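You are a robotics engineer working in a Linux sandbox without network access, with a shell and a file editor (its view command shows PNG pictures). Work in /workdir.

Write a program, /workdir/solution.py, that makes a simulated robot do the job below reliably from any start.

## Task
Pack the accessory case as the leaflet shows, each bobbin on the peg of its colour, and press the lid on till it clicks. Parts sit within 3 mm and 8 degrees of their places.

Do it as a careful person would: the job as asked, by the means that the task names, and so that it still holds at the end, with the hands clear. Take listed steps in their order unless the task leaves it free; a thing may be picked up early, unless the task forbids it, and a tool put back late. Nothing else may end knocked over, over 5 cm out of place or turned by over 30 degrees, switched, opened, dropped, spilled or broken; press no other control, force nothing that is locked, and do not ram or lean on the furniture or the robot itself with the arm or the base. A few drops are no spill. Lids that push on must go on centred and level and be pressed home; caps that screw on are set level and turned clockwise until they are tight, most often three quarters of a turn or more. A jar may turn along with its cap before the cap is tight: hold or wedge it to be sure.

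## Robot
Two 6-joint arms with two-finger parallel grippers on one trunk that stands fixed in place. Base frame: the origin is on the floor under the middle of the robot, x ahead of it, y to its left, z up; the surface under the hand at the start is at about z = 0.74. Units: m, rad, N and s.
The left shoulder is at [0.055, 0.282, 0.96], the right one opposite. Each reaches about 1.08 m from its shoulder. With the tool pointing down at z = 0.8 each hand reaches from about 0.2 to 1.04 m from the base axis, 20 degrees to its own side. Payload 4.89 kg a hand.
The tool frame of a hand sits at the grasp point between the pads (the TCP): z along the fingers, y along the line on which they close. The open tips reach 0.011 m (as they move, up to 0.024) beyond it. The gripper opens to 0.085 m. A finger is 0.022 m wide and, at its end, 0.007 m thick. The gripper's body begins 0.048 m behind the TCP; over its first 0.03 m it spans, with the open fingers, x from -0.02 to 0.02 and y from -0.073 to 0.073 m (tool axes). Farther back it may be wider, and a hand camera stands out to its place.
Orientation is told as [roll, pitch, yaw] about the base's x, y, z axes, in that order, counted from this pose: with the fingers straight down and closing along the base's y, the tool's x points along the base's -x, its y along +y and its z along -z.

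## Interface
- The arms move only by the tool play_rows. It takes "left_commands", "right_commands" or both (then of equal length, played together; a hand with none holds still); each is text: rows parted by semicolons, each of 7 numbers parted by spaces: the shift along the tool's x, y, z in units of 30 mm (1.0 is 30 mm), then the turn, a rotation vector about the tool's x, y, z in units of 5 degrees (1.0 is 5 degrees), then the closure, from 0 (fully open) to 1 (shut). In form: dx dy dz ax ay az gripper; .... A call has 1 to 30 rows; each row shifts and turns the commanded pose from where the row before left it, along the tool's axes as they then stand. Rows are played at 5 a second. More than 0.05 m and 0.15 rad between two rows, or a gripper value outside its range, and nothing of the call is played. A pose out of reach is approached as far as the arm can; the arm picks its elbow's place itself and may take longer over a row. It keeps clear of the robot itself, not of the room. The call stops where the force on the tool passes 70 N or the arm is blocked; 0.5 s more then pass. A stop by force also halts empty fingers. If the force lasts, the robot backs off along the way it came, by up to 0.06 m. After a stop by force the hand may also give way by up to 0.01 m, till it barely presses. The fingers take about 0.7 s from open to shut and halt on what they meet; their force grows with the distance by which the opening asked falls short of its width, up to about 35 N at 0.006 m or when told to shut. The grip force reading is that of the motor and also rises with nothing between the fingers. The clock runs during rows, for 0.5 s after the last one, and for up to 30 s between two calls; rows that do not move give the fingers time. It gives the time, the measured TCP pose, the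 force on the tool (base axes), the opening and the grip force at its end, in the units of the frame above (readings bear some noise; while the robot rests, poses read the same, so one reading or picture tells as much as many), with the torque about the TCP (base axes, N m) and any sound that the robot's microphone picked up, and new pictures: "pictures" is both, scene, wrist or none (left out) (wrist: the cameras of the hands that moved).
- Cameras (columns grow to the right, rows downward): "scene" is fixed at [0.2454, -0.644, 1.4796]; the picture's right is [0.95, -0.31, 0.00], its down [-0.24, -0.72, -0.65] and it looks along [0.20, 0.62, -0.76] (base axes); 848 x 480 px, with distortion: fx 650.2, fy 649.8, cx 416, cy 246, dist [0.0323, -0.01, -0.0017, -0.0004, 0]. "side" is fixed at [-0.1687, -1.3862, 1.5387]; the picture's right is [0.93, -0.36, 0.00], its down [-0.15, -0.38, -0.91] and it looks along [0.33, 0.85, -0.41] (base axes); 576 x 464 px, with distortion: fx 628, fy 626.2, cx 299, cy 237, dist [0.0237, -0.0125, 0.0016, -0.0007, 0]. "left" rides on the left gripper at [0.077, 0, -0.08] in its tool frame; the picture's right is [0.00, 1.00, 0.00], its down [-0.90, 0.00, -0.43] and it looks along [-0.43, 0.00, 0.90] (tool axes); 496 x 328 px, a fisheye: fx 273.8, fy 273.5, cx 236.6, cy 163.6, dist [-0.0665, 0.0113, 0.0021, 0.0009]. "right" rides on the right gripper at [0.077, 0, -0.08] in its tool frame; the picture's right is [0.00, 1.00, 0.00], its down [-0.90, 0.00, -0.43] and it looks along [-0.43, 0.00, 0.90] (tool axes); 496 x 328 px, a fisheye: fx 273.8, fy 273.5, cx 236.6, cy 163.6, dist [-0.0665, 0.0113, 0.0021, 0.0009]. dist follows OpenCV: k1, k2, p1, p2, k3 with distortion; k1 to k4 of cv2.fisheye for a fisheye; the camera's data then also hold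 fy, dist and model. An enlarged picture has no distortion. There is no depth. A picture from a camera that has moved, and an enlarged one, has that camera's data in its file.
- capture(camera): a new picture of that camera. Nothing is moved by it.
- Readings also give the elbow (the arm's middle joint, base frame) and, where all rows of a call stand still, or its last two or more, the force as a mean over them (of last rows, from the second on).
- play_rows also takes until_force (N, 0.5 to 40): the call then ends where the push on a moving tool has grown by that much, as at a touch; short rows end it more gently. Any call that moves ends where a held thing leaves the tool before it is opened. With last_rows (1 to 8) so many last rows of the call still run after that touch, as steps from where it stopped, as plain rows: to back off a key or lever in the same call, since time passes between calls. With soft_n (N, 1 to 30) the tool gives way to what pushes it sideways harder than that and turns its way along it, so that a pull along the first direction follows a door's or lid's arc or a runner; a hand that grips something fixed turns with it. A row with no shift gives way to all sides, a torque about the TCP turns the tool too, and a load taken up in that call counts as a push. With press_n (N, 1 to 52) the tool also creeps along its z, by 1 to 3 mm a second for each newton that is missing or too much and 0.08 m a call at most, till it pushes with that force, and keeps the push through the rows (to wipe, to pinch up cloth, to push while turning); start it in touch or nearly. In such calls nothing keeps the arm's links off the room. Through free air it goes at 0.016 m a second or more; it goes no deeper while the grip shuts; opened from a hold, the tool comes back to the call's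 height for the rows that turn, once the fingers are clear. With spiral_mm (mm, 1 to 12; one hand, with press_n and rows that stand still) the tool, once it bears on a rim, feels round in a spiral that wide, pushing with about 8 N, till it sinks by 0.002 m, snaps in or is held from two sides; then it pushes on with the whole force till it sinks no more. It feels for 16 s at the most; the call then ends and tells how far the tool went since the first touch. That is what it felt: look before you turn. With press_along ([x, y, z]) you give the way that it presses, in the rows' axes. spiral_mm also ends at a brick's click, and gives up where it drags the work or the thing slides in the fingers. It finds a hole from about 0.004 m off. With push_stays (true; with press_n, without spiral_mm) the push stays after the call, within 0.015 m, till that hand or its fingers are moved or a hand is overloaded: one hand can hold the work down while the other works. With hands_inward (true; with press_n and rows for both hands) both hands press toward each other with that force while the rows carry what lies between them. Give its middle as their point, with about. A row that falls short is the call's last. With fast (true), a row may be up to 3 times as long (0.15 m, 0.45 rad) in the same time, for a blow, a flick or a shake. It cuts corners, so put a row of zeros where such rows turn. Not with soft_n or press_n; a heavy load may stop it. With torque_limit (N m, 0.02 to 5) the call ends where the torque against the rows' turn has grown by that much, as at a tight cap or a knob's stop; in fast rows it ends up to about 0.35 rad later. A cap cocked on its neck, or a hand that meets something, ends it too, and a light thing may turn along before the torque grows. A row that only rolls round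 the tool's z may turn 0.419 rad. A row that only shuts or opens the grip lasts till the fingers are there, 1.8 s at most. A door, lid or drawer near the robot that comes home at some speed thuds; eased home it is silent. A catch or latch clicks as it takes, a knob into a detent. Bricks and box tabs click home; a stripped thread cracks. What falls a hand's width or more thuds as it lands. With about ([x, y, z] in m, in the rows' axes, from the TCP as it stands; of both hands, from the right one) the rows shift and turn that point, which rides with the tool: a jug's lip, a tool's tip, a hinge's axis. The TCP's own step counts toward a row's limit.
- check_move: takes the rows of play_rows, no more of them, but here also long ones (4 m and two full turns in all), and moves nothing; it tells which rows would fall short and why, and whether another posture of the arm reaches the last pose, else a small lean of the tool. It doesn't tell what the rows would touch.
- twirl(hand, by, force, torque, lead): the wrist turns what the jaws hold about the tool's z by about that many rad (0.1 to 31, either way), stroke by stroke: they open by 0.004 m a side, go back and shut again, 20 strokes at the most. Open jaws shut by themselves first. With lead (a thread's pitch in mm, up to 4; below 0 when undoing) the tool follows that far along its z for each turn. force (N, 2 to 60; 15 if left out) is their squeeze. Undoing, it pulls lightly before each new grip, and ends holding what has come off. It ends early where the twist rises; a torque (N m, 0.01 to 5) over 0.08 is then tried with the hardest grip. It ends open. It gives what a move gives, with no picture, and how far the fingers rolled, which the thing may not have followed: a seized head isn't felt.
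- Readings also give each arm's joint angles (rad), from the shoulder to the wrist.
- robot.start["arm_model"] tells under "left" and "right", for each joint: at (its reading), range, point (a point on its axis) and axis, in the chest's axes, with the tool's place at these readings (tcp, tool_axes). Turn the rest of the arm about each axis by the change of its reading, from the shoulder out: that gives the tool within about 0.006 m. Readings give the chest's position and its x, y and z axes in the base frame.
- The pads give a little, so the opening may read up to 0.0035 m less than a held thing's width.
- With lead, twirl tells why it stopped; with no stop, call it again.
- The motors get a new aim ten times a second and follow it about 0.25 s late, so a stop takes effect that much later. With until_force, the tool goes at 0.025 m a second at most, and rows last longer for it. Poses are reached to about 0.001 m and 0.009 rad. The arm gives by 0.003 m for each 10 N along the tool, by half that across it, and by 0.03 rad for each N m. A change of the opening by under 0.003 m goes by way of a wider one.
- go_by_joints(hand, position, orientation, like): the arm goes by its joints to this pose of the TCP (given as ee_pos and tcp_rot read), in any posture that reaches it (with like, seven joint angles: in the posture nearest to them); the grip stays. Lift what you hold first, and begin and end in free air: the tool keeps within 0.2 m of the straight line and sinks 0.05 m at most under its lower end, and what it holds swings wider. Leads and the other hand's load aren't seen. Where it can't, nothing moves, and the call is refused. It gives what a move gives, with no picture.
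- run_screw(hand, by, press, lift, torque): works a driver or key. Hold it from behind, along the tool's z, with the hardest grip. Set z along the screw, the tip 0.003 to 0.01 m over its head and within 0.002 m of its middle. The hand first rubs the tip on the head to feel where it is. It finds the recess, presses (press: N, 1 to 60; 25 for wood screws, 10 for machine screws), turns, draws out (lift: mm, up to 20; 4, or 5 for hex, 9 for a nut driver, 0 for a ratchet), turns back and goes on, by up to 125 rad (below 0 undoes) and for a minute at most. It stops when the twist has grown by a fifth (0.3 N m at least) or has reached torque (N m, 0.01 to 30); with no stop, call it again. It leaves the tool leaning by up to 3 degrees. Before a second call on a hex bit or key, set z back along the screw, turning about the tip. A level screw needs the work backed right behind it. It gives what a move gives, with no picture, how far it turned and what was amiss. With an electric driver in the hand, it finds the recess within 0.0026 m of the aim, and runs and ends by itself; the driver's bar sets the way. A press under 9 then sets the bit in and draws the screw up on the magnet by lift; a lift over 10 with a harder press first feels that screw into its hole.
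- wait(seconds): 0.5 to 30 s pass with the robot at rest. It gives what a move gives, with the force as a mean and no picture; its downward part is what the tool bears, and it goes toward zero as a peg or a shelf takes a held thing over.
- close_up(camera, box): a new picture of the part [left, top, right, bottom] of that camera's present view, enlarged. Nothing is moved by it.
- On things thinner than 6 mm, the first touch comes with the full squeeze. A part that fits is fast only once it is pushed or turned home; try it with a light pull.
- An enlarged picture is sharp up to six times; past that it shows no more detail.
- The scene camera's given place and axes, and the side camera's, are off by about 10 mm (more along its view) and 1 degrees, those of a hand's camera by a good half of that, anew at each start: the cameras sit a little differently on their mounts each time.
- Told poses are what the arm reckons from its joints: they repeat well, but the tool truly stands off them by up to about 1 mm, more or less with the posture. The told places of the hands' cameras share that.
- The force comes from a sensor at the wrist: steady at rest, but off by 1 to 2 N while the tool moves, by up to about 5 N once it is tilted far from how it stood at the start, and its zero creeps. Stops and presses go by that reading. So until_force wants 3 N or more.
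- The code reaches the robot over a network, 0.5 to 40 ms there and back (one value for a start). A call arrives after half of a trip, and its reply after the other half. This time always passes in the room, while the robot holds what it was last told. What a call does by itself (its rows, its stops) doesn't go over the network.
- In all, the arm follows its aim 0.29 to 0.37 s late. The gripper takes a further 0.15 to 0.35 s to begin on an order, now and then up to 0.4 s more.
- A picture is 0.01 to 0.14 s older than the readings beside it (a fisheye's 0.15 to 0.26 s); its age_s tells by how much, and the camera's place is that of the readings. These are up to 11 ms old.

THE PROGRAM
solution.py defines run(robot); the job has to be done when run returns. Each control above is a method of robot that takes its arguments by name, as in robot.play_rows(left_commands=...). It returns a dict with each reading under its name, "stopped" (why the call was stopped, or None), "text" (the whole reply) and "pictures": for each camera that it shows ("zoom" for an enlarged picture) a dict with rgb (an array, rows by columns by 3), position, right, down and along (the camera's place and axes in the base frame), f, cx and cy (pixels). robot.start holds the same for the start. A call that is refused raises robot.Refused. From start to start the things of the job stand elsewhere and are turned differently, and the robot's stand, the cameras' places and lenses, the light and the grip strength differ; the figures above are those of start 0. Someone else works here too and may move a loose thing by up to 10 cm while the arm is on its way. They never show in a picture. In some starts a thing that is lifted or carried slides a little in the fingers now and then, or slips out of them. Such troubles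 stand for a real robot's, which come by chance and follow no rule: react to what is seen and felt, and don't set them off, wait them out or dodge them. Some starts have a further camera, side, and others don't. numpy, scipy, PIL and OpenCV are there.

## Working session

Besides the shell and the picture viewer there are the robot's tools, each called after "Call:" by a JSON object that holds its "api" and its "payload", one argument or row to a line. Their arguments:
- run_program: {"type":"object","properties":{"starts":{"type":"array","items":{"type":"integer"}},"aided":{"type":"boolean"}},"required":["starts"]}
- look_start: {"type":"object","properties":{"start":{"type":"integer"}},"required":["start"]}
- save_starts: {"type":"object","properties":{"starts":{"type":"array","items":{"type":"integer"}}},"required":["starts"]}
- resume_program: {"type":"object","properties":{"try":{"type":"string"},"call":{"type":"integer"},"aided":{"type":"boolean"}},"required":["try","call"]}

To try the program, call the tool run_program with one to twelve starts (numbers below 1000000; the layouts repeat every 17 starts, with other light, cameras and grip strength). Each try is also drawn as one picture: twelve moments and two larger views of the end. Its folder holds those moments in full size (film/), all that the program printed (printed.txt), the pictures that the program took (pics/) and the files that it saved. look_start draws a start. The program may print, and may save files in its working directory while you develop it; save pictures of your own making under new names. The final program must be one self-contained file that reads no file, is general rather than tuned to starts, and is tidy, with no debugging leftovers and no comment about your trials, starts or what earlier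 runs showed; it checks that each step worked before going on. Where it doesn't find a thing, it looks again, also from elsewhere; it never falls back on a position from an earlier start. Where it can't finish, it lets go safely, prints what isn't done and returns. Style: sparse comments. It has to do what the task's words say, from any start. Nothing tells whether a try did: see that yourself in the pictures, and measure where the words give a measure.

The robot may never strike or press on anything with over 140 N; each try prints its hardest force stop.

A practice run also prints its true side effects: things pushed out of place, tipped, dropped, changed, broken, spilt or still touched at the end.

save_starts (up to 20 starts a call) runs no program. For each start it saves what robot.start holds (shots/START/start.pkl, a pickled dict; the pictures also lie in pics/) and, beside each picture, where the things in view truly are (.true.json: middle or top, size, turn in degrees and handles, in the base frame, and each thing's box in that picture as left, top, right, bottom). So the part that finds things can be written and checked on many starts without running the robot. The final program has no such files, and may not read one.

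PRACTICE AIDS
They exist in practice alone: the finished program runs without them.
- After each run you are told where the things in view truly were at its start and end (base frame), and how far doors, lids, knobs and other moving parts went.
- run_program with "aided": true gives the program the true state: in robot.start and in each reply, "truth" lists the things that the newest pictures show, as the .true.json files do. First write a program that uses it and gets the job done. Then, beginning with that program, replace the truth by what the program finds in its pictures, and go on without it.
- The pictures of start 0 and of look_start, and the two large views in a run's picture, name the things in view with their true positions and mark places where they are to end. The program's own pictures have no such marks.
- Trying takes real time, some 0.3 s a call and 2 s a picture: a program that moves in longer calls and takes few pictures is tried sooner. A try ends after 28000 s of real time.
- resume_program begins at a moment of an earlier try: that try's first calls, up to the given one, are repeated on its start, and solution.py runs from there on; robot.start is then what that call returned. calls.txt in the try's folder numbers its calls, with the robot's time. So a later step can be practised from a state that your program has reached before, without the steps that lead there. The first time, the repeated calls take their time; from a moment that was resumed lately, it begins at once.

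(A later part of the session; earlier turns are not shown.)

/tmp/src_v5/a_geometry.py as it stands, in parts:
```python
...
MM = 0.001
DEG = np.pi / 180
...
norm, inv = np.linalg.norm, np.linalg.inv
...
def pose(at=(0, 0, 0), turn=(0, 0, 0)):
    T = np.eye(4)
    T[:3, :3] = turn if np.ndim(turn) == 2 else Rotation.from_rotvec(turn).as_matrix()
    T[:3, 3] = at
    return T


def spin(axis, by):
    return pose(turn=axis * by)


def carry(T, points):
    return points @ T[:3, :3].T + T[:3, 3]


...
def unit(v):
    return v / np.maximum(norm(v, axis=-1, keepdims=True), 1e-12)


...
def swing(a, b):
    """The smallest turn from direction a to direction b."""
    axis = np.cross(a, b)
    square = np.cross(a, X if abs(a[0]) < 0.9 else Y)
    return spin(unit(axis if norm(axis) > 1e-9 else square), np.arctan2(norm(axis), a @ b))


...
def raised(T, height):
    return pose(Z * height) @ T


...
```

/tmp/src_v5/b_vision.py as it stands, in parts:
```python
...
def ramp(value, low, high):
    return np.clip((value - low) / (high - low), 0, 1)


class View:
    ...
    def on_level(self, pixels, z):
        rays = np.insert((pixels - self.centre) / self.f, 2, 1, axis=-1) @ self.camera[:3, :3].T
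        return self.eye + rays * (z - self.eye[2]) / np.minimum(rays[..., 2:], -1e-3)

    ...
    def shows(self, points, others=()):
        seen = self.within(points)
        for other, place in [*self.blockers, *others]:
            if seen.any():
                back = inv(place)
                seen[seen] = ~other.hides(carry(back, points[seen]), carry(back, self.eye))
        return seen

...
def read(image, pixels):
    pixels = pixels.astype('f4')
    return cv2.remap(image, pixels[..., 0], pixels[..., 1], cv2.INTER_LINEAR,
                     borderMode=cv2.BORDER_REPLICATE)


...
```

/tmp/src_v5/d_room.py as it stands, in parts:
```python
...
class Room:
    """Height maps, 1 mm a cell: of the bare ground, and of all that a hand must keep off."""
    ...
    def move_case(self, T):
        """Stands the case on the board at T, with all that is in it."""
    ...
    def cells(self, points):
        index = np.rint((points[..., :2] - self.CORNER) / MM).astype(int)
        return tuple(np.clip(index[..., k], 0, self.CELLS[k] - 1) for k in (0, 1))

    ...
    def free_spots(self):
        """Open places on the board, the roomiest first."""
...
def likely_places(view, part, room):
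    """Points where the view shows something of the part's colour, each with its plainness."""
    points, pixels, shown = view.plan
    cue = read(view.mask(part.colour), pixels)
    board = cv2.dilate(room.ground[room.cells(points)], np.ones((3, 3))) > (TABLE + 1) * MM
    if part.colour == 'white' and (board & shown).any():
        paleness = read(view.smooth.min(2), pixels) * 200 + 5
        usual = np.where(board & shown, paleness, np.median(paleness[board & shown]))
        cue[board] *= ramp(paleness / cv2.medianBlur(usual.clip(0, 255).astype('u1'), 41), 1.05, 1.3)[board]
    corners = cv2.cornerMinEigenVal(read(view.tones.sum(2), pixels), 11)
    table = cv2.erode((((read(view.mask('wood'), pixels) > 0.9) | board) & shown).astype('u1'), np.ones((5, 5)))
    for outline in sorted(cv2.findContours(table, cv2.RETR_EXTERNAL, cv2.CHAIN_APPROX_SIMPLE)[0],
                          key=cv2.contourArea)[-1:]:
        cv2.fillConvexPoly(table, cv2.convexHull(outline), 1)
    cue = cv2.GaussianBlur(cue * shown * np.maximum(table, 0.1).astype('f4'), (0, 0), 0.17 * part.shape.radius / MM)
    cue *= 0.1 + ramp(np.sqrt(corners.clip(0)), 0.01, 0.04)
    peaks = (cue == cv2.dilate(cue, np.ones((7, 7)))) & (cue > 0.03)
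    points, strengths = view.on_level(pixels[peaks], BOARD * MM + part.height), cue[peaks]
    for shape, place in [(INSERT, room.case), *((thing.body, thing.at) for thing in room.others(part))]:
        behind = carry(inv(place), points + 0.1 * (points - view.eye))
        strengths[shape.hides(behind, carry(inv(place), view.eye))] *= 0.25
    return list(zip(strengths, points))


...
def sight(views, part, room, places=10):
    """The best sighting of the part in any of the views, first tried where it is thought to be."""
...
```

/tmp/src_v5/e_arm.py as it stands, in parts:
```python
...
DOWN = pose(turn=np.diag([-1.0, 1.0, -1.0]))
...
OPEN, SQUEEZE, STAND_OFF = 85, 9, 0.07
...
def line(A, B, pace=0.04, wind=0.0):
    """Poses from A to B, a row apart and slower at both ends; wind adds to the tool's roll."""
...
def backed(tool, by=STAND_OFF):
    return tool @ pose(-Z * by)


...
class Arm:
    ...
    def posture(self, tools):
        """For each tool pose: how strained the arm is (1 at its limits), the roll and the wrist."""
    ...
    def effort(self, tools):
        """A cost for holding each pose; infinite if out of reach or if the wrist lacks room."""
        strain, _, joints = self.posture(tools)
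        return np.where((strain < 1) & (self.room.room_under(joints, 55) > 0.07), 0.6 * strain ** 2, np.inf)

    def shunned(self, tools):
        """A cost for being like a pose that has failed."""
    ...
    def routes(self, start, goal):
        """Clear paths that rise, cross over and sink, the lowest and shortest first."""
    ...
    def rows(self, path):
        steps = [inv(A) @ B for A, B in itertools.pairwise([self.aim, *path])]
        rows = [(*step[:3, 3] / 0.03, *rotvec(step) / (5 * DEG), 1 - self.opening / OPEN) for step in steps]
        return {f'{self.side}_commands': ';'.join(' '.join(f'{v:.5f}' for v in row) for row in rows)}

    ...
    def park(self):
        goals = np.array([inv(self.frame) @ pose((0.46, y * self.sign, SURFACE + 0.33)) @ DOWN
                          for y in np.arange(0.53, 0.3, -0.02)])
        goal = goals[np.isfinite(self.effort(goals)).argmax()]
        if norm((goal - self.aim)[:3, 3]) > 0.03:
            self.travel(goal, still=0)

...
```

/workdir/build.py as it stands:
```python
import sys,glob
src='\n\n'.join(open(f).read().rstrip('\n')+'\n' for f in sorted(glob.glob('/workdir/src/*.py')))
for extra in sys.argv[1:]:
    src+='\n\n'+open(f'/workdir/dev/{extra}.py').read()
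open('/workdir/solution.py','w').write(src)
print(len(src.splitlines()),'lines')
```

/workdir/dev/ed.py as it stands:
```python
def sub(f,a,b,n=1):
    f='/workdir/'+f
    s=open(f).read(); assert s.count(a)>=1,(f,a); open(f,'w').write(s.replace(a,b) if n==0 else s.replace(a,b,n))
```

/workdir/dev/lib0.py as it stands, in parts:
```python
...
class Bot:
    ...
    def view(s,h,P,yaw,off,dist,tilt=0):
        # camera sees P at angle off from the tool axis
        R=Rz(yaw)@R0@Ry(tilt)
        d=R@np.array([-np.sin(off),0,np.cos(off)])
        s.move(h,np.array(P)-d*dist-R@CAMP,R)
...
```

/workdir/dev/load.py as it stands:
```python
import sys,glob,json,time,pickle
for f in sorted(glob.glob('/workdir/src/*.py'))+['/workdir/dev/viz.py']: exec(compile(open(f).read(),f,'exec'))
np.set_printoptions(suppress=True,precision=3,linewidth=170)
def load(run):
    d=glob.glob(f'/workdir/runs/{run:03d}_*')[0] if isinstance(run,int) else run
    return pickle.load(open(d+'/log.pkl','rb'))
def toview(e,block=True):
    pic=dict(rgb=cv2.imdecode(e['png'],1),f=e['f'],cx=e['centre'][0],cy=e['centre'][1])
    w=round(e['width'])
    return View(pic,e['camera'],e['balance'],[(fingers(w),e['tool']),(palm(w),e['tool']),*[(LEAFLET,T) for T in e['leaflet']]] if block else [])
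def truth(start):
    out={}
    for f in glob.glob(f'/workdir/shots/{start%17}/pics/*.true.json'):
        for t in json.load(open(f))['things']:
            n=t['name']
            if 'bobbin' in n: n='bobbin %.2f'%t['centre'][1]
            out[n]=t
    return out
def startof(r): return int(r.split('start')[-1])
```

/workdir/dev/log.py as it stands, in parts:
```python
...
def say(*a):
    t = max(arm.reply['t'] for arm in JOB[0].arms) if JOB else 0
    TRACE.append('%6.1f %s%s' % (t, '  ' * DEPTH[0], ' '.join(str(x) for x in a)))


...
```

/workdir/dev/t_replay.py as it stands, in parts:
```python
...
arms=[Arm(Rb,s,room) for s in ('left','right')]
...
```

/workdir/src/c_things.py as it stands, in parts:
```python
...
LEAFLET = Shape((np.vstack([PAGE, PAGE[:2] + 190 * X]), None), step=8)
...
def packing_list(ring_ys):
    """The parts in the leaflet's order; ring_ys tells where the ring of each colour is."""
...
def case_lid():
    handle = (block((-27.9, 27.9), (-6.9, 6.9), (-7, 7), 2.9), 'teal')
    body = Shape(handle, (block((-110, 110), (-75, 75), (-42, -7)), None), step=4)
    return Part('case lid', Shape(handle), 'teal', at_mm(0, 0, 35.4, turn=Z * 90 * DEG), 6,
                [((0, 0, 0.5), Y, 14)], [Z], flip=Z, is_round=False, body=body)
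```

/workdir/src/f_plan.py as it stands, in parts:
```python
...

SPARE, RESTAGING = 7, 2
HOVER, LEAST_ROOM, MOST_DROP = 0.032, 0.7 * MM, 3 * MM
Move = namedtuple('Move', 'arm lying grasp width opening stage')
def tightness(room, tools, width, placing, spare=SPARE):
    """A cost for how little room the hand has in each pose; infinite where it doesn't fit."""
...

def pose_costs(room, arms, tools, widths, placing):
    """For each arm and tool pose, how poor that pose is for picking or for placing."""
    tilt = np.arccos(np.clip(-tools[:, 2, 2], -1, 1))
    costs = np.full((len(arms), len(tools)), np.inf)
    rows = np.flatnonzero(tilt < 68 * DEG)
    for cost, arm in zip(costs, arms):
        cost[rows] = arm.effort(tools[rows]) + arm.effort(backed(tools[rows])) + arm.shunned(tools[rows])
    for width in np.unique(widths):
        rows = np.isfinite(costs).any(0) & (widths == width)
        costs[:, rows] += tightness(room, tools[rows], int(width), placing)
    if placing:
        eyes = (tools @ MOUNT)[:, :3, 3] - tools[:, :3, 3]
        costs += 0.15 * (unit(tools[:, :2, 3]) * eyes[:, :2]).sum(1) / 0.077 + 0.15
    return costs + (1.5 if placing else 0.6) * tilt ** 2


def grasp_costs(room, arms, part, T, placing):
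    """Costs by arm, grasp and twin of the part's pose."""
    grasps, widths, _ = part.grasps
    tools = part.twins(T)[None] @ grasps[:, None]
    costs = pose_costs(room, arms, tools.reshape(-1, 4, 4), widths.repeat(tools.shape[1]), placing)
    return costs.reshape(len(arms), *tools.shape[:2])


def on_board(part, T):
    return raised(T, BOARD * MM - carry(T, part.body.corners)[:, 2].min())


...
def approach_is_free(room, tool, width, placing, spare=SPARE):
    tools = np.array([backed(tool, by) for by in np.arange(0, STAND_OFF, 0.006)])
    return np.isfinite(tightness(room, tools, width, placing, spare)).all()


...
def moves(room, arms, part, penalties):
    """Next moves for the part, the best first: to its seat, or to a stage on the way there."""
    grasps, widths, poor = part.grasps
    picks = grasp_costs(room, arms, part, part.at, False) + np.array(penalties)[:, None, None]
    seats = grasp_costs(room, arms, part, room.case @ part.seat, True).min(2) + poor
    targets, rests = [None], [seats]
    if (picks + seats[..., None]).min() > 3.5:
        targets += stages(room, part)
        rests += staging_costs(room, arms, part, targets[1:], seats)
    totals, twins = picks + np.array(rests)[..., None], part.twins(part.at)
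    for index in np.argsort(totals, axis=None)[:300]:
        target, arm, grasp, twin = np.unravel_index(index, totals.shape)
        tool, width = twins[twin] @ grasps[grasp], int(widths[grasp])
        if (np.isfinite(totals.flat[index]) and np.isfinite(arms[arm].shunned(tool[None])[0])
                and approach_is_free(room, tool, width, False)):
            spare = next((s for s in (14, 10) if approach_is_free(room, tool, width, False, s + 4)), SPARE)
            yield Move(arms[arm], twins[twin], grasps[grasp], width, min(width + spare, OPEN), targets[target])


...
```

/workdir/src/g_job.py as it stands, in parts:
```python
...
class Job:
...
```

```bash
cd /workdir; cat > /tmp/e.py <<'E'
exec(open('dev/ed.py').read())
sub('src/f_plan.py','SPARE, RESTAGING = 7, 2\n','SPARE, LEAST_SPARE, RESTAGING = 7, 3, 2\n')
sub('src/f_plan.py','def pose_costs(room, arms, tools, widths, placing):','def pose_costs(room, arms, tools, widths, placing, spare=SPARE):')
sub('src/f_plan.py','tightness(room, tools[rows], int(width), placing)','tightness(room, tools[rows], int(width), placing, spare)')
sub('src/f_plan.py','def grasp_costs(room, arms, part, T, placing):','def grasp_costs(room, arms, part, T, placing, spare=SPARE):')
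sub('src/f_plan.py','widths.repeat(tools.shape[1]), placing)','widths.repeat(tools.shape[1]), placing, spare)')
sub('src/f_plan.py','''    picks = grasp_costs(room, arms, part, part.at, False) + np.array(penalties)[:, None, None]
''','''    roomy, tight = (grasp_costs(room, arms, part, part.at, False, spare) for spare in (SPARE, LEAST_SPARE))
    picks = np.minimum(roomy, tight + 5) + np.array(penalties)[:, None, None]
''')
sub('src/f_plan.py','''        if (np.isfinite(totals.flat[index]) and np.isfinite(arms[arm].shunned(tool[None])[0])
                and approach_is_free(room, tool, width, False)):
            spare = next((s for s in (14, 10) if approach_is_free(room, tool, width, False, s + 4)), SPARE)
''','''        least = SPARE if np.isfinite(roomy[arm, grasp, twin]) else LEAST_SPARE
        if (np.isfinite(totals.flat[index]) and np.isfinite(arms[arm].shunned(tool[None])[0])
                and approach_is_free(room, tool, width, False, least)):
            spare = next((s for s in (14, 10) if approach_is_free(room, tool, width, False, s + 4)), least)
''')
E
python /tmp/e.py; export OMP_NUM_THREADS=1; timeout 200 python dev/t_replay.py 014_start60 slide 148 149;  timeout 200 python dev/t_replay.py 014_start51 tube 127 128; cat dev/t_sight.py
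cat > dev/t_leads.py <<'E'
# t_leads.py RUN part x y pic...: rank of the true place among the leads
exec(open('/workdir/dev/load.py').read())
np.set_printoptions(precision=2)
D=load('runs/'+sys.argv[1]);L=D['log']; true=np.array([float(sys.argv[3]),float(sys.argv[4])])*MM
for i in sys.argv[5:]:
    e=L[int(i)]
    room=Room(); things=[case_lid(),*packing_list(dict(yellow=12,blue=48,red=84))]
    P={p.name:p for p in things}
    room.move_case(e['tray']); room.things=things
    for k,T in e['things'].items(): P[k].at=T
    room.leaflet=[(LEAFLET,T) for T in e['leaflet']]
    part=next(p for p in things if sys.argv[2] in p.name); part.at=None; v=toview(e)
    if not v.shows(np.r_[true,0.005][None])[0]: continue
    leads=sorted(likely_places(v,part,room),key=lambda l:-l[0])
    rank=[k for k,l in enumerate(leads) if norm(l[1][:2]-true)<0.014]
    f=sight([v],part,room,places=4)
    print(i,len(leads),'rank',rank[:1],['%.2f'%leads[k][0] for k in rank[:1]],'top',[('%.2f'%s,(p[:2]*1e3).round().tolist()) for s,p in leads[:3]],'| sight %.2f'%f.merit,None if f.T is None else (f.T[:3,3]*1e3).round())
E
timeout 300 python dev/t_leads.py 014_start53 stopper 17 -3 29 30 31 32 35 38 41 44
```

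```text
0.66 [-148.7   67.1   -6.1] [-57.7  81.6   2.2]
0.62 [-148.8   66.5   -4.9] [-57.5  81.8   2.9]
left 66 80 False [-149.    66.7    9. ] [ 13.7 -18.5 -97.3] 5.2 s
left 66 80 False [-149.    66.7    9. ] [ 13.7 -18.5 -97.3] 5.2 s
left 66 80 False [-149.    66.7    9. ] [ 13.7 -18.5 -97.3] 5.2 s
0.69 [13.7 12.6  7.7] [-45.2  89.2   0.1]
0.70 [13.7 12.5  7.6] [-44.9  89.3  -0.1]
left 16 19 True [24.4 -8.9 28.9] [   0.   -0. -100.] 3.6 s
left 16 19 True [24.4 -8.9 28.9] [   0.   -0. -100.] 3.6 s
left 16 19 True [24.4 -8.9 28.9] [   0.   -0. -100.] 3.6 s
exec(open('/workdir/dev/load.py').read())
RUNS=sorted(glob.glob('runs/007_*'))+['runs/005_start0','runs/006_start18','runs/006_start21','runs/006_start22']
def setup(r):
    D=load(r);L=D['log'];case,mount,bal=D['arms']['left']
    room=Room();room.leaflet=[(LEAFLET,D['leaflet'][0])]
    parts=packing_list(dict(yellow=12,blue=48,red=84));room.things=[case_lid(),*parts]
    views=[toview(e) for e in L if 'look_at_tile' in e['by']]
    if '005' in r:
        views=[View(v.picture,raised(v.camera,0),v.balance,v.blockers) for v in views]
    tr=truth(startof(r));c=np.array(tr['accessory case']['centre'])+[0,0,.001]
    T={}
    for p in room.things:
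        if 'bobbin' in p.name: t=dict(centre=c+np.array([-130,dict(yellow=100,red=40,blue=-20)[p.colour],-1])*MM,tilt=0,yaw=0)
        else: t=tr[p.name]
        T[p.name]=(np.array(t['centre'])-c,t['tilt'],t['yaw'])
    return room,views,T
def jdg(p,at,T):
    if at is None: return 999,999,999
    c=carry(at,p.body.middle);tilt=angle(at[:3,2],Z)/DEG
    if len(p.flips)>1 and p.flips[1][2,2]<0: tilt=min(tilt,180-tilt)
    dy=0 if p.is_round else (np.arctan2(at[1,0],at[0,0])/DEG-T[2]+90)%180-90
    return norm(c-T[0])*1e3,tilt-T[1],dy
def one(r):
    room,views,T=setup(r);out=[];ims=[];t=time.time();ms=[]
    for p in sorted(room.things,key=lambda part:(part.colour=='white',-part.body.radius)):
        s=sight(views,p,room)
        d,dt,dy=jdg(p,s.T,T[p.name]);ms.append('%.2f'%s.merit)
        if s.merit>FAIR: p.at=s.T
        if s.merit<.55 or d>3.5 or abs(dt)>8 or abs(dy)>5:
            out.append('   %s merit %.2f d %.1f tilt %.0f (true %d) yaw %.0f'%(p.name,s.merit,d,dt,T[p.name][1],dy))
            pt=T[p.name][0]+Z*(.02 if 'lid' in p.name.split() else 0);v=min(views,key=lambda v:np.abs(v.project(pt)-v.size/2).max())
            im=np.pad(overlay(v,[(p.shape,s.T)] if s.T is not None else [],2),((200,200),(200,200),(0,0)));x,y=(v.project(pt)*2+200).astype(int)
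            im=im[y-110:y+110,x-110:x+110].copy();cv2.putText(im,f'{startof(r)} {p.name}',(2,12),0,.45,(255,0,255),1);ims.append(im)
    return r+' %.1fs '%(time.time()-t)+' '.join(ms)+''.join('\n'+o for o in out),ims
if __name__=='__main__':
    import multiprocessing as mp
    cv2.setNumThreads(1)
    runs=[r for r in RUNS if '005' not in r and(len(sys.argv)<2 or str(startof(r)) in sys.argv[1:])];ims=[]
    for txt,im in mp.Pool(2).imap(one,runs): print(txt);ims+=im
    if ims: sheet(ims[:48],'view/a.png',8)
29 41 rank [37] ['0.03'] top [('0.26', [20.0, 98.0]), ('0.25', [-25.0, -98.0]), ('0.25', [63.0, -98.0])] | sight 0.46 [29. 99.  4.]
30 13 rank [11] ['0.07'] top [('0.22', [67.0, 102.0]), ('0.19', [-13.0, -20.0]), ('0.16', [71.0, 52.0])] | sight 0.22 [ 19. -56.  14.]
31 18 rank [] [] top [('0.25', [-28.0, -107.0]), ('0.25', [61.0, 37.0]), ('0.25', [-36.0, -107.0])] | sight 0.33 [67. 54. -6.]
32 46 rank [44] ['0.02'] top [('0.43', [-177.0, -178.0]), ('0.26', [-163.0, -174.0]), ('0.26', [18.0, 94.0])] | sight 0.45 [ 10. 103.   8.]
35 39 rank [32] ['0.03'] top [('0.26', [19.0, 95.0]), ('0.24', [65.0, 41.0]), ('0.23', [-63.0, 95.0])] | sight 0.55 [ 10. 102.   8.]
38 31 rank [29] ['0.02'] top [('0.38', [91.0, -292.0]), ('0.36', [-165.0, -76.0]), ('0.26', [6.0, -186.0])] | sight 0.46 [ -25. -102.   10.]
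41 42 rank [] [] top [('0.26', [-213.0, 46.0]), ('0.26', [26.0, 95.0]), ('0.25', [47.0, 38.0])] | sight 0.46 [  5. 103.   9.]
```

```bash
cd /workdir; cat > /tmp/e.py <<'E'
exec(open('dev/ed.py').read())
sub('src/d_room.py','''        cue[board] *= ramp(paleness / cv2.medianBlur(usual.clip(0, 255).astype('u1'), 41), 1.05, 1.3)[board]
''','''        lighter = ramp(paleness / cv2.medianBlur(usual.clip(0, 255).astype('u1'), 41), 1.05, 1.3)
        level = room.ground[room.cells(view.on_level(pixels, 0))] > -0.5 * MM
        flat = cv2.erode(level.astype('u1'), np.ones((5, 5))) * cv2.erode(cue, np.ones((3, 3)))
        shaded = 4 * flat * ramp(norm(np.gradient(np.log(paleness)), axis=0), 0.02, 0.1)
        cue[board] *= np.where(cv2.dilate(level.astype('u1'), np.ones((3, 3))), shaded, lighter)[board]
''')
E
python /tmp/e.py; export OMP_NUM_THREADS=1;timeout 300 python dev/t_leads.py 014_start53 stopper 17 -3 29 30 31 32 35 38 41 44 47 50 60 70
```

```text
29 29 rank [0] ['0.81'] top [('0.81', [22.0, 4.0]), ('0.29', [45.0, 20.0]), ('0.28', [-81.0, -116.0])] | sight 0.85 [17. -3.  8.]
30 8 rank [0] ['0.81'] top [('0.81', [24.0, 5.0]), ('0.33', [51.0, 25.0]), ('0.24', [53.0, -14.0])] | sight 0.69 [18. -3.  8.]
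31 8 rank [0] ['0.88'] top [('0.88', [20.0, -4.0]), ('0.29', [46.0, 14.0]), ('0.18', [-7.0, 8.0])] | sight 0.68 [17. -4.  8.]
32 30 rank [0] ['0.87'] top [('0.87', [22.0, -1.0]), ('0.43', [-177.0, -178.0]), ('0.40', [-45.0, 90.0])] | sight 0.60 [17. -4.  8.]
35 23 rank [0] ['0.89'] top [('0.89', [21.0, 0.0]), ('0.34', [-44.0, 91.0]), ('0.32', [47.0, 18.0])] | sight 0.65 [17. -3.  8.]
38 16 rank [0] ['0.76'] top [('0.76', [22.0, 3.0]), ('0.38', [91.0, -292.0]), ('0.36', [-165.0, -76.0])] | sight 0.72 [17. -4.  9.]
41 30 rank [0] ['0.86'] top [('0.86', [30.0, -7.0]), ('0.29', [-39.0, 93.0]), ('0.26', [-213.0, 46.0])] | sight 0.55 [17. -3.  9.]
47 12 rank [] [] top [('0.80', [41.0, -4.0]), ('0.23', [58.0, 19.0]), ('0.13', [-119.0, 62.0])] | sight 0.55 [17. -3.  9.]
60 46 rank [0] ['0.79'] top [('0.79', [16.0, 7.0]), ('0.58', [152.0, 35.0]), ('0.57', [160.0, 122.0])] | sight 0.79 [10. -5.  8.]
```

```bash
cd /workdir; cat > dev/x_tip.py <<'E'
# practice only: some parts are first laid on their side or upside down
_moves, TIPS = moves, {}


def moves(room, arms, part, penalties):
    if not TIPS:
        deep = int(arms[0].frame[0, 3] * 1e5) % 2
        TIPS.update({'spool stopper': [(0.82, 0, -0.57), -Z][:1 + deep], 'buttonhole slide': [Y, -Z][:2 - deep], 'cleaning brush': [Y],
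                     'tape measure': [X, -Z][:1 + deep], 'red bobbin': [X], 'copper thimble': [(1, 0, -0.12), -Z][:2 - deep]})
    if not TIPS.get(part.name):
        yield from _moves(room, arms, part, penalties)
        return
    up = unit(np.array(TIPS[part.name].pop(0), float))
    say('TIP', part.name, up)
    grasps, widths, poor = part.grasps
    picks = grasp_costs(room, arms, part, part.at, False)
    for lift in (0, 4, 8):
        targets = [raised(on_board(part, pose((*spot, 0), Z * k * 45 * DEG) @ swing(up, Z)), lift * MM) for spot in room.free_spots() for k in range(8)]
        totals = np.array([picks + (grasp_costs(room, arms, part, T, False).min(2) + poor)[..., None] for T in targets])
        if totals.min() < 5:
            break
    else:
        say('NO TIP')
        yield from _moves(room, arms, part, penalties)
        return
    twins = part.twins(part.at)
    for index in np.argsort(totals, axis=None)[:200]:
        target, arm, grasp, twin = np.unravel_index(index, totals.shape)
        width = int(widths[grasp])
        if np.isfinite(totals.flat[index]) and approach_is_free(room, twins[twin] @ grasps[grasp], width, False):
            yield Move(arms[arm], twins[twin], grasps[grasp], width, min(width + 7, OPEN), targets[target])
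E
python build.py log x_tip; OMP_NUM_THREADS=1 timeout 570 python dev/t_sight.py 2>&1 | cut -c1-130
```

```text
1916 lines
runs/007_start17 11.2s 0.94 0.74 0.76 0.67 0.75 0.69 0.72 0.87 0.70 0.72 0.78
runs/007_start19 18.8s 0.95 0.71 0.70 0.64 0.79 0.59 0.73 0.85 0.83 0.83 0.69
runs/007_start20 9.1s 0.94 0.88 0.75 0.68 0.76 0.82 0.91 0.88 0.81 0.82 0.72
runs/007_start23 16.6s 0.96 0.77 0.80 0.68 0.80 0.79 0.77 0.87 0.85 0.72 0.65
runs/007_start24 11.0s 0.97 0.89 0.81 0.68 0.84 0.74 0.81 0.85 0.88 0.72 0.76
runs/007_start25 11.3s 0.96 0.84 0.77 0.63 0.78 0.81 0.76 0.87 0.87 0.80 0.74
runs/007_start26 17.7s 0.93 0.81 0.62 0.59 0.77 0.83 0.72 0.83 0.81 0.72 0.67
runs/007_start27 16.6s 0.98 0.84 0.80 0.68 0.84 0.74 0.82 0.86 0.89 0.76 0.58
runs/007_start28 19.6s 0.99 0.84 0.47 0.68 0.78 0.84 0.51 0.88 0.87 0.73 0.74
   oil dropper merit 0.47 d 143.8 tilt 159 (true 0) yaw 0
   yellow bobbin merit 0.51 d 0.4 tilt 0 (true 0) yaw 0
runs/007_start29 17.3s 0.97 0.65 0.73 0.63 0.68 0.89 0.88 0.85 0.82 0.80 0.70
runs/007_start32 18.2s 0.98 0.71 0.72 0.63 0.80 0.87 0.77 0.85 0.86 0.74 0.52
   spool stopper merit 0.52 d 0.5 tilt -1 (true 49) yaw 0
runs/007_start33 14.8s 0.98 0.82 0.79 0.62 0.69 0.63 0.77 0.85 0.85 0.80 0.76
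runs/006_start18 19.9s 0.96 0.80 0.74 0.67 0.71 0.81 0.77 0.86 0.85 0.72 0.70
runs/006_start21 27.8s 0.98 0.77 0.70 0.64 0.71 0.82 0.75 0.85 0.85 0.65 0.64
runs/006_start22 11.3s 0.99 0.80 0.73 0.67 0.79 0.88 0.77 0.86 0.88 0.72 0.73
```

Call:
{"api": "run_program", "payload": {
  "starts": [51,53,56,60],
  "aided": true
}}

```text
start 51: the program ran to its end; ended at 1646 s after 1142 calls; force stops 0; side effects: none; picture: runs/015_start51/film.png
truly, at the start (base frame, m): plastic bobbin middle [0.34, 0.045, 0.767], turned -90.0 degrees; plastic bobbin middle [0.34, -0.015, 0.767], turned -90.0 degrees; plastic bobbin middle [0.34, 0.105, 0.767], turned -90.0 degrees; spool stopper middle [0.257, -0.079, 0.748], turned -125.0 degrees; copper thimble middle [0.331, -0.099, 0.763], turned -48.0 degrees; tape measure middle [0.286, 0.292, 0.761], turned 95.0 degrees; oil dropper middle [0.566, 0.341, 0.776], turned 41.0 degrees; needle tube middle [0.53, 0.255, 0.765], turned 150.0 degrees; buttonhole slide middle [0.463, 0.362, 0.748], turned 47.0 degrees; cleaning brush middle [0.259, 0.199, 0.754], turned -61.0 degrees; case lid middle [0.365, -0.268, 0.775], turned -15.0 degrees; accessory leaflet middle [0.709, 0.04, 0.873], turned -85.0 degrees; accessory case middle [0.47, 0.005, 0.767], turned -90.0 degrees; accessory board middle [0.425, 0.005, 0.753], turned -90.0 degrees
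truly, at the end (base frame, m): plastic bobbin middle [0.465, 0.095, 0.774], turned 164.0 degrees; plastic bobbin middle [0.465, 0.059, 0.774], turned 22.0 degrees; plastic bobbin middle [0.465, 0.023, 0.774], turned 50.0 degrees; spool stopper middle [0.516, 0.027, 0.776], turned 95.0 degrees; copper thimble middle [0.331, -0.099, 0.763], turned -48.0 degrees; tape measure middle [0.515, 0.083, 0.77], turned 0.0 degrees; oil dropper middle [0.518, -0.046, 0.772], turned -180.0 degrees; needle tube middle [0.466, -0.047, 0.77], turned 178.0 degrees; buttonhole slide middle [0.463, 0.362, 0.748], turned 47.0 degrees; cleaning brush middle [0.376, 0.213, 0.759], turned 1.0 degrees; case lid middle [0.364, -0.268, 0.775], turned -15.0 degrees
Not in place: cleaning brush, buttonhole slide, copper thimble, case lid (the cleaning brush could not be put in its place)
t 1646 cpu 118  measure:measure cannot be set down as it is held;  measure:measure cannot be set down as it is held;  measure:measure cannot be set down as it is held;  measure:the tape measure is out of reach; ng brush:the arm fell short; ng brush:the arm fell short; ng brush:g brush cannot be set down as it is held; ng brush:g brush cannot be set down as it is held; ng brush:g brush cannot be set down as it is

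start 53: the program ran to its end; ended at 1084 s after 615 calls; force stops 0; side effects: none; picture: runs/015_start53/film.png
truly, at the start (base frame, m): plastic bobbin middle [0.49, 0.095, 0.767], turned -90.0 degrees; plastic bobbin middle [0.49, 0.035, 0.767], turned -90.0 degrees; plastic bobbin middle [0.49, 0.155, 0.767], turned -90.0 degrees; spool stopper middle [0.436, -0.095, 0.761], turned 77.0 degrees; copper thimble middle [0.772, 0.061, 0.748], turned -94.0 degrees; tape measure middle [0.623, 0.344, 0.761], turned 136.0 degrees; oil dropper middle [0.59, 0.404, 0.776], turned 172.0 degrees; needle tube middle [0.68, 0.305, 0.765], turned 166.0 degrees; buttonhole slide middle [0.408, 0.11, 0.748], turned -95.0 degrees; cleaning brush middle [0.679, 0.215, 0.76], turned 143.0 degrees; case lid middle [0.59, -0.167, 0.777], turned 0.0 degrees; accessory case middle [0.62, 0.055, 0.767], turned -90.0 degrees; accessory board middle [0.575, 0.055, 0.753], turned -90.0 degrees; accessory leaflet middle [0.871, -0.022, 0.873], turned -96.0 degrees
truly, at the end (base frame, m): plastic bobbin middle [0.614, 0.139, 0.774], turned -3.0 degrees; plastic bobbin middle [0.614, 0.103, 0.774], turned 167.0 degrees; plastic bobbin middle [0.614, 0.067, 0.774], turned 98.0 degrees; spool stopper middle [0.664, 0.071, 0.776], turned 101.0 degrees; copper thimble middle [0.572, 0.139, 0.778], turned -13.0 degrees; tape measure middle [0.665, 0.127, 0.77], turned 83.0 degrees; oil dropper middle [0.664, -0.002, 0.772], turned -180.0 degrees; needle tube middle [0.614, -0.003, 0.77], turned 0.0 degrees; buttonhole slide middle [0.572, 0.079, 0.77], turned 90.0 degrees; cleaning brush middle [0.572, -0.007, 0.769], turned -90.0 degrees; case lid middle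 [0.62, 0.055, 0.786], turned -90.0 degrees
t 1084 cpu 86

start 56: the program ran to its end; ended at 1191 s after 703 calls; force stops 0; side effects: none; picture: runs/015_start56/film.png
truly, at the start (base frame, m): plastic bobbin middle [0.54, -0.005, 0.767], turned -90.0 degrees; plastic bobbin middle [0.54, -0.065, 0.767], turned -90.0 degrees; plastic bobbin middle [0.54, 0.055, 0.767], turned -90.0 degrees; spool stopper middle [0.493, -0.125, 0.761], turned 18.0 degrees; copper thimble middle [0.451, 0.249, 0.75], turned 44.0 degrees; tape measure middle [0.645, 0.301, 0.748], turned 90.0 degrees; oil dropper middle [0.715, 0.284, 0.776], turned -167.0 degrees; needle tube middle [0.73, 0.205, 0.765], turned 121.0 degrees; buttonhole slide middle [0.554, 0.234, 0.761], turned 146.0 degrees; cleaning brush middle [0.518, 0.125, 0.76], turned 172.0 degrees; case lid middle [0.555, -0.284, 0.777], turned -175.0 degrees; accessory board middle [0.625, -0.045, 0.753], turned -90.0 degrees; accessory case middle [0.67, -0.045, 0.767], turned -90.0 degrees; accessory leaflet middle [0.936, -0.025, 0.873], turned -80.0 degrees
truly, at the end (base frame, m): plastic bobbin middle [0.665, 0.039, 0.774], turned 57.0 degrees; plastic bobbin middle [0.664, 0.003, 0.774], turned -35.0 degrees; plastic bobbin middle [0.664, -0.033, 0.774], turned 111.0 degrees; spool stopper middle [0.715, -0.029, 0.776], turned 52.0 degrees; copper thimble middle [0.623, 0.039, 0.778], turned 146.0 degrees; tape measure middle [0.715, 0.026, 0.77], turned 80.0 degrees; oil dropper middle [0.714, -0.103, 0.772], turned 180.0 degrees; needle tube middle [0.666, -0.103, 0.77], turned 0.0 degrees; buttonhole slide middle [0.623, -0.021, 0.77], turned -90.0 degrees; cleaning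 brush middle [0.622, -0.106, 0.769], turned -90.0 degrees; case lid middle [0.67, -0.045, 0.786], turned -90.0 degrees
t 1190 cpu 99  thimble:the copper thimble is out of reach

start 60: the program ran to its end; ended at 1118 s after 617 calls; force stops 0; side effects: none; picture: runs/015_start60/film.png
truly, at the start (base frame, m): plastic bobbin middle [0.44, 0.145, 0.767], turned -90.0 degrees; plastic bobbin middle [0.44, 0.085, 0.767], turned -90.0 degrees; plastic bobbin middle [0.44, 0.205, 0.767], turned -90.0 degrees; spool stopper middle [0.4, 0.04, 0.761], turned -90.0 degrees; copper thimble middle [0.384, -0.05, 0.763], turned -88.0 degrees; tape measure middle [0.363, 0.348, 0.757], turned 88.0 degrees; oil dropper middle [0.715, 0.405, 0.776], turned -112.0 degrees; needle tube middle [0.63, 0.355, 0.765], turned 150.0 degrees; buttonhole slide middle [0.381, 0.157, 0.761], turned -177.0 degrees; cleaning brush middle [0.578, 0.381, 0.76], turned 108.0 degrees; case lid middle [0.522, -0.213, 0.776], turned -177.0 degrees; accessory case middle [0.57, 0.105, 0.767], turned -90.0 degrees; accessory board middle [0.525, 0.105, 0.753], turned -90.0 degrees; accessory leaflet middle [0.839, 0.118, 0.873], turned -101.0 degrees
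truly, at the end (base frame, m): plastic bobbin middle [0.563, 0.192, 0.774], turned 174.0 degrees; plastic bobbin middle [0.563, 0.156, 0.774], turned 28.0 degrees; plastic bobbin middle [0.563, 0.12, 0.774], turned -95.0 degrees; spool stopper middle [0.612, 0.123, 0.776], turned -124.0 degrees; copper thimble middle [0.521, 0.192, 0.778], turned -24.0 degrees; tape measure middle [0.612, 0.179, 0.77], turned -119.0 degrees; oil dropper middle [0.611, 0.049, 0.772], turned -180.0 degrees; needle tube middle [0.561, 0.05, 0.77], turned 0.0 degrees; buttonhole slide middle [0.521, 0.132, 0.77], turned -91.0 degrees; cleaning brush middle [0.52, 0.046, 0.769], turned -90.0 degrees; case lid middle [0.568, 0.108, 0.786], turned -90.0 degrees
t 1118 cpu 101  measure:the tape measure is out of reach; ng brush:the arm fell short; ng brush:the arm fell short
```

```bash
cd /workdir; grep -n "pack \|TIP\|!!\|approach" runs/015_start51/trace.txt | sed -E 's/ +/ /g' | cut -c1-170 | awk 'NR>8' | head -64
```

```text
148: 257.7 TIP tape measure [1. 0. 0.]
155: 285.5 -> approach right w44 STAGE [ -6. 186. 7.] z[-100 0 0] tool [-173.3 282. 9.3] z[-62 33 -71]
177: 319.4 TIP tape measure [-0. -0. -1.]
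178: 329.6 -> approach right w44 STAGE [ 39. -170. -6.4] z[ 0 0 -100] tool [ 10.6 184.1 18.1] z[-50 0 -87]
185: 337.7 !! lower Setback('the tape measure cannot be set down as it is held')
187: 340.5 !! lower Setback('the tape measure cannot be set down as it is held')
189: 343.2 !! lower Setback('the tape measure cannot be set down as it is held')
213: 373.4 !! travel Setback('there is no clear way')
214: 373.4 !! travel Setback('there is no clear way')
215: 373.4 !! approach Setback('the tape measure is out of reach')
229: 397.1 -> approach right w17 STAGE [-94. 209. 7.] z[71 71 0] tool [-93.4 209.6 22.2] z[ 0 0 -100]
251: 442.3 -> approach left w44 seat tool [-78. 223.1 10.5] z[-61 -61 -50]
277: 471.7 pack yellow bobbin
285: 489.8 -> approach left w20 seat tool [-130.2 100.3 19.5] z[ 0 0 -100]
311: 525.1 pack blue bobbin
319: 540.3 -> approach left w20 seat tool [-130.2 -19.5 19.4] z[ 0 0 -100]
345: 574.5 pack red bobbin
353: 583.6 TIP red bobbin [1. 0. 0.]
354: 600.6 -> approach right w20 STAGE [ 39. -170. -4.7] z[ 71 -71 0] tool [-115.9 39.4 12.6] z[-50 4 -87]
376: 647.6 -> approach right w20 seat tool [ 50.5 -180.1 10.7] z[-50 50 -70]
402: 680.2 pack needle tube
410: 699.5 -> approach right w16 seat tool [ 59.8 250.8 18.1] z[ 0 0 -100]
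438: 735.9 pack cleaning brush
446: 745.9 TIP cleaning brush [0. 1. 0.]
447: 755.7 -> approach right w76 STAGE [ -7. 185. -9.] z[-71 71 0] tool [-203.9 200.3 -1.9] z[-18 -26 -95]
462: 779.9 -> play {} | the arm fell short | at [-25.5 202.4 11.3] F[ 1.8 1.4 -2.8] w82.7 | ['right hand out of reach, approached as far as the arm can: row 3 (row 3: the
463: 779.9 !! place Setback('the arm fell short')
466: 782.0 -> play {} | the arm fell short | at [-25.5 202.3 11.2] F[ 1.9 1.7 -2.7] w82.7 | ['right hand out of reach, approached as far as the arm can: row 1 (row 1: the
467: 782.0 !! recover Setback('the arm fell short')
475: 801.8 -> approach right w76 STAGE [-94. 209. -7.5] z[ 0 0 100] tool [-14.5 192.5 2.2] z[ 50 -50 -71]
482: 809.9 !! lower Setback('the cleaning brush cannot be set down as it is held')
484: 812.8 !! lower Setback('the cleaning brush cannot be set down as it is held')
486: 815.7 !! lower Setback('the cleaning brush cannot be set down as it is held')
511: 855.9 -> approach right w76 STAGE [-94. 209. -7.5] z[ 0 0 100] tool [-14.7 193.2 1.9] z[ 52 -51 -69]
518: 864.0 !! lower Setback('the cleaning brush cannot be set down as it is held')
520: 867.1 !! lower Setback('the cleaning brush cannot be set down as it is held')
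522: 870.1 !! lower Setback('the cleaning brush cannot be set down as it is held')
547: 901.4 !! travel Setback('there is no clear way')
548: 907.9 -> approach right w15 STAGE [-94. 209. -9.] z[ 0 -100 0] tool [ 9.5 202.4 13.4] z[ 2 -1 -100]
570: 953.4 -> approach right w76 STAGE [-94. 209. -7.5] z[ 0 0 100] tool [-93.6 197.9 3.2] z[ -1 71 -70]
577: 961.5 !! lower Setback('the cleaning brush cannot be set down as it is held')
579: 964.4 !! lower Setback('the cleaning brush cannot be set down as it is held')
581: 967.6 !! lower Setback('the cleaning brush cannot be set down as it is held')
606:1016.6 -> approach right w76 STAGE [-94. 209. -7.5] z[ 0 0 100] tool [-93.9 198.4 2.2] z[ 1 71 -70]
613:1024.7 !! lower Setback('the cleaning brush cannot be set down as it is held')
615:1027.6 !! lower Setback('the cleaning brush cannot be set down as it is held')
617:1030.6 !! lower Setback('the cleaning brush cannot be set down as it is held')
642:1071.9 -> approach right w76 STAGE [-94. 209. -7.5] z[ 0 0 100] tool [-93.9 198.7 2.2] z[ -1 71 -70]
649:1080.0 !! lower Setback('the cleaning brush cannot be set down as it is held')
651:1083.1 !! lower Setback('the cleaning brush cannot be set down as it is held')
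653:1086.3 !! lower Setback('the cleaning brush cannot be set down as it is held')
678:1136.0 -> approach right w76 STAGE [-94. 209. -7.5] z[ 0 0 100] tool [-94. 197.7 2.4] z[ 0 71 -70]
685:1144.0 !! lower Setback('the cleaning brush cannot be set down as it is held')
687:1147.6 !! lower Setback('the cleaning brush cannot be set down as it is held')
689:1150.5 !! lower Setback('the cleaning brush cannot be set down as it is held')
714:1200.7 -> approach right w76 STAGE [-94. 209. -7.5] z[ 0 0 100] tool [-93.8 197.8 2.1] z[ 0 72 -70]
721:1208.8 !! lower Setback('the cleaning brush cannot be set down as it is held')
723:1211.7 !! lower Setback('the cleaning brush cannot be set down as it is held')
725:1214.7 !! lower Setback('the cleaning brush cannot be set down as it is held')
750:1264.5 -> approach right w76 STAGE [-94. 209. -7.5] z[ 0 0 100] tool [-94.8 198.1 2.3] z[ 0 71 -70]
757:1272.7 !! lower Setback('the cleaning brush cannot be set down as it is held')
759:1276.5 !! lower Setback('the cleaning brush cannot be set down as it is held')
761:1279.6 !! lower Setback('the cleaning brush cannot be set down as it is held')
783:1318.0 -> approach right w76 STAGE [-94. 209. -7.5] z[ 0 0 100] tool [-94.3 197.3 3.2] z[ 0 71 -70]
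```

```bash
cd /workdir; sed -n '455,468p;570,590p' runs/015_start51/trace.txt | sed -E 's/ +/ /g' | cut -c1-520; echo; sed -n '178,214p' runs/015_start51/trace.txt | grep -v "pic " | sed -E 's/ +/ /g' | cut -c1-150; grep "fell short |" runs/015_start60/trace.txt | sed -E 's/ +/ /g' | cut -c1-500
```

```text
 770.4 -> sight_held score 0.83 [-0.3 0.2 0.2]mm [-0.4 0.7 -0.1]deg
 770.4 -> align [ 0.2 -0.1 0.5]mm [0.7 0.3 0.3]deg goal [-14.1 192.2 3.4] z[ 61 -60 -51]
 773.1 pic 118 right
 773.1 -> sight_held score 0.84 [-0.1 -0. 0.1]mm [ 0.3 -0.4 0.2]deg
 773.1 -> align [-0. 0.1 0.1]mm [-0.5 -0.1 -0.1]deg goal [-14.1 192.4 3.5] z[ 61 -61 -50]
 777.0 -> play {'until_force': 4} | None | at [-14.7 192.4 2.5] F[2.5 1.1 0.6] w76.0 | 
 778.6 -> grip asked 83.0 width 82.7 force 0.1
 779.9 -> play {} | the arm fell short | at [-25.5 202.4 11.3] F[ 1.8 1.4 -2.8] w82.7 | ['right hand out of reach, approached as far as the arm can: row 3 (row 3: the arm would meet the other arm; short by 0.017 m and 0.0 rad)', "right joints allow a turn about the tool's z of: [4.014, -1.92]"]
 779.9 !! place Setback('the arm fell short')
 779.9 recover 
 781.1 -> grip asked 83.0 width 82.7 force 0.1
 782.0 -> play {} | the arm fell short | at [-25.5 202.3 11.2] F[ 1.9 1.7 -2.7] w82.7 | ['right hand out of reach, approached as far as the arm can: row 1 (row 1: the arm would meet the other arm; short by 0.005 m and 0.0 rad)', "right joints allow a turn about the tool's z of: [4.014, -1.92]"]
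 782.0 !! recover Setback('the arm fell short')
 782.0 locate cleaning brush
 953.4 -> approach right w76 STAGE [-94. 209. -7.5] z[ 0 0 100] tool [-93.6 197.9 3.2] z[ -1 71 -70]
 953.4 pic 140 right
 953.4 pick fit score 0.86 0.86 [ 0.4 -0. -0.2]mm [ 0.1 -0.1 0.3]deg 
 957.6 -> play {'until_force': 5} | None | at [-92.8 186.7 13.8] F[-3.3 -2.8 1.6] w84.8 | 
 959.8 -> play {'until_force': 5} | None | at [-92.7 198. 2.5] F[-3.2 -2.2 1.8] w84.8 | 
 961.5 -> grip asked 67.0 width 76.0 force 21.8
 961.5 place [-94. 209. -7.5] z[ 0 0 100]
 961.5 !! lower Setback('the cleaning brush cannot be set down as it is held')
 963.0 -> grip asked 67.0 width 76.0 force 22.3
 964.4 !! lower Setback('the cleaning brush cannot be set down as it is held')
 965.9 -> grip asked 67.0 width 76.0 force 21.9
 967.6 !! lower Setback('the cleaning brush cannot be set down as it is held')
 969.0 -> grip asked 67.0 width 76.0 force 21.8
 969.0 recover 
 970.3 -> grip asked 67.0 width 76.0 force 22.0
 970.3 place [-94. 209. -9.] z[ 0 -100 0]
 973.3 pic 141 right
 973.3 -> sight_held score 0.69 [0.1 0.1 0.9]mm [-0.7 3.6 -0.5]deg
 973.3 -> align [0.1 0.1 1.3]mm [-3.6 0.9 0.1]deg goal [-93.9 197.8 5. ] z[ -1 66 -75]
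 976.0 pic 142 right
 976.0 -> sight_held score 0.75 [-0.3 0.1 0.7]mm [0.6 2.2 0.1]deg

 329.6 -> approach right w44 STAGE [ 39. -170. -6.4] z[ 0 0 -100] tool [ 10.6 184.1 18.1] z[-50 0 -87]
 329.6 pick fit score 0.92 0.92 [-0.3 -0.1 -0.3]mm [ 0.1 -0.1 -0. ]deg 
 333.8 -> play {'until_force': 5} | None | at [ 18.7 183.9 32. ] F[-2.4 3.7 -0.8] w51.2 | 
 336.1 -> play {'until_force': 5} | None | at [ 11. 183.7 18.3] F[-2.6 2.9 0.2] w51.2 | 
 337.7 -> grip asked 35.0 width 43.7 force 20.8
 337.7 place [ 39. -170. -6.4] z[ 0 0 -100]
 337.7 !! lower Setback('the tape measure cannot be set down as it is held')
 339.0 -> grip asked 35.0 width 43.7 force 21.0
 340.5 !! lower Setback('the tape measure cannot be set down as it is held')
 341.8 -> grip asked 35.0 width 43.7 force 21.2
 343.2 !! lower Setback('the tape measure cannot be set down as it is held')
 344.5 -> grip asked 35.0 width 43.7 force 21.6
 344.5 recover 
 345.7 -> grip asked 35.0 width 43.7 force 21.0
 345.7 place [-94. 209. 7.] z[-71 71 0]
 349.9 -> sight_held score 0.84 [-0.2 0.1 0.8]mm [ 0.5 -0.3 -0.2]deg
 349.9 -> align [ 0.4 -0.3 0.7]mm [-0.2 -0.2 0.1]deg goal [-82.1 197.3 18.5] z[-35 35 -87]
 352.6 -> sight_held score 0.85 [-0.1 0. 0.1]mm [ 0.1 0.1 -0.1]deg
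 352.6 -> align [ 0.1 -0.1 0. ]mm [ 0.1 0.1 -0. ]deg goal [-82. 197.2 18.5] z[-35 35 -87]
 356.4 -> play {'until_force': 4} | None | at [-81.9 197.1 18.1] F[-2.7 1.2 3.3] w43.7 | 
 358.1 -> grip asked 51.0 width 51.7 force 0.0
 360.5 review 
 364.2 -> sight yellow bobbin n1 merit 0.85 [-129.7 100.4 -1.2] z[ 0 0 100]
 364.2 -> sight cleaning brush n1 merit 0.77 [-210.8 193.8 -14.4] z[-21 6 98]
 364.2 locate tape measure
 367.8 -> sight tape measure n1 merit 0.84 [-93.5 209.7 6.5] z[-71 71 0]
 373.4 -> sight tape measure n2 merit 0.85 [-93.4 209.6 6.9] z[-71 71 0]
 373.4 -> is_seated False tape measure [-138.3 131.1 4.4]mm [-63.7 -63.6 0. ]deg
 373.4 pick [-93.4 209.6 6.9] z[-71 71 0]
 373.4 !! travel Setback('there is no clear way')
 373.4 !! travel Setback('there is no clear way')
 674.7 -> play {} | the arm fell short | at [-112.5 208.6 10.6] F[ 1.1 0.9 -1. ] w82.8 | ['right hand out of reach, approached as far as the arm can: row 2 (row 2: the arm would meet the other arm; short by 0.006 m and 0.0 rad)', "right joints allow a turn about the tool's z of: [2.094, -4.014]"]
 676.8 -> play {} | the arm fell short | at [-112.4 208.7 10.5] F[ 1.3 0.8 -1.1] w82.8 | ['right hand out of reach, approached as far as the arm can: row 1 (row 1: the arm would meet the other arm; short by 0.005 m and 0.0 rad)', "right joints allow a turn about the tool's z of: [2.094, -4.014]"]
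```

```bash
cd /workdir; cat > dev/x_reach.py <<'E'
def run(robot):
    import pickle
    job = Job(robot); room = job.room
    for a in job.arms: a.park()
    room.heights[:] = -0.1; room.widened = {}
    rng = np.random.default_rng(0); out = []
    for arm in job.arms:
        n = 0
        while n < 250:
            d = rng.uniform(0, 2 * np.pi)
            B = pose((rng.uniform(0.22, 0.75), -arm.sign * rng.uniform(-0.05, 0.5), rng.choice([0.77, 0.77, 0.95])), np.array([np.cos(d), np.sin(d), 0]) * rng.choice([0, 30, 45, 60]) * DEG) @ spin(Z, rng.uniform(0, 6.28)) @ DOWN
            T = inv(arm.frame) @ B
            if not np.isfinite(arm.effort(np.array([T, backed(T)]))).all(): continue
            path = next(arm.routes(arm.aim, backed(T)), None)
            if not path: continue
            path += line(backed(T), T); n += 1
            sample = [path[i] for i in np.linspace(0, len(path) - 1, min(len(path), 30)).round().astype(int)]
            try: text = robot.check_move(**arm.rows(sample))['text']
            except robot.Refused as e: text = 'refused'
            strain, roll, joints = arm.posture(np.array([T, backed(T)]))
            out.append(dict(side=arm.side, B=B, text=text, joints=carry(arm.frame, joints), strain=strain))
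    pickle.dump(out, open('reach.pkl', 'wb')); print(len(out), sum('every row' in o['text'] for o in out))
E
python build.py x_reach
```

```text
1771 lines
```

Call:
{"api": "run_program", "payload": {
  "starts": [51],
  "aided": true
}}

```text
start 51: the program ran to its end; ended at 30 s after 504 calls; force stops 0; side effects: none; picture: runs/016_start51/film.png
truly, at the start (base frame, m): plastic bobbin middle [0.34, 0.045, 0.767], turned -90.0 degrees; plastic bobbin middle [0.34, -0.015, 0.767], turned -90.0 degrees; plastic bobbin middle [0.34, 0.105, 0.767], turned -90.0 degrees; spool stopper middle [0.257, -0.079, 0.748], turned -125.0 degrees; copper thimble middle [0.331, -0.099, 0.763], turned -48.0 degrees; tape measure middle [0.286, 0.292, 0.761], turned 95.0 degrees; oil dropper middle [0.566, 0.341, 0.776], turned 41.0 degrees; needle tube middle [0.53, 0.255, 0.765], turned 150.0 degrees; buttonhole slide middle [0.463, 0.362, 0.748], turned 47.0 degrees; cleaning brush middle [0.259, 0.199, 0.754], turned -61.0 degrees; case lid middle [0.365, -0.268, 0.775], turned -15.0 degrees; accessory leaflet middle [0.709, 0.04, 0.873], turned -85.0 degrees; accessory case middle [0.47, 0.005, 0.767], turned -90.0 degrees; accessory board middle [0.425, 0.005, 0.753], turned -90.0 degrees
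truly, at the end (base frame, m): plastic bobbin middle [0.34, 0.045, 0.767], turned -90.0 degrees; plastic bobbin middle [0.34, -0.015, 0.767], turned -90.0 degrees; plastic bobbin middle [0.34, 0.105, 0.767], turned -90.0 degrees; spool stopper middle [0.257, -0.079, 0.748], turned -125.0 degrees; copper thimble middle [0.331, -0.099, 0.763], turned -48.0 degrees; tape measure middle [0.286, 0.292, 0.761], turned 95.0 degrees; oil dropper middle [0.566, 0.341, 0.776], turned 41.0 degrees; needle tube middle [0.53, 0.255, 0.765], turned 150.0 degrees; buttonhole slide middle [0.463, 0.362, 0.748], turned 47.0 degrees; cleaning brush middle [0.259, 0.199, 0.754], turned -61.0 degrees; case lid middle [0.365, -0.268, 0.775], turned -15.0 degrees
500 405
```

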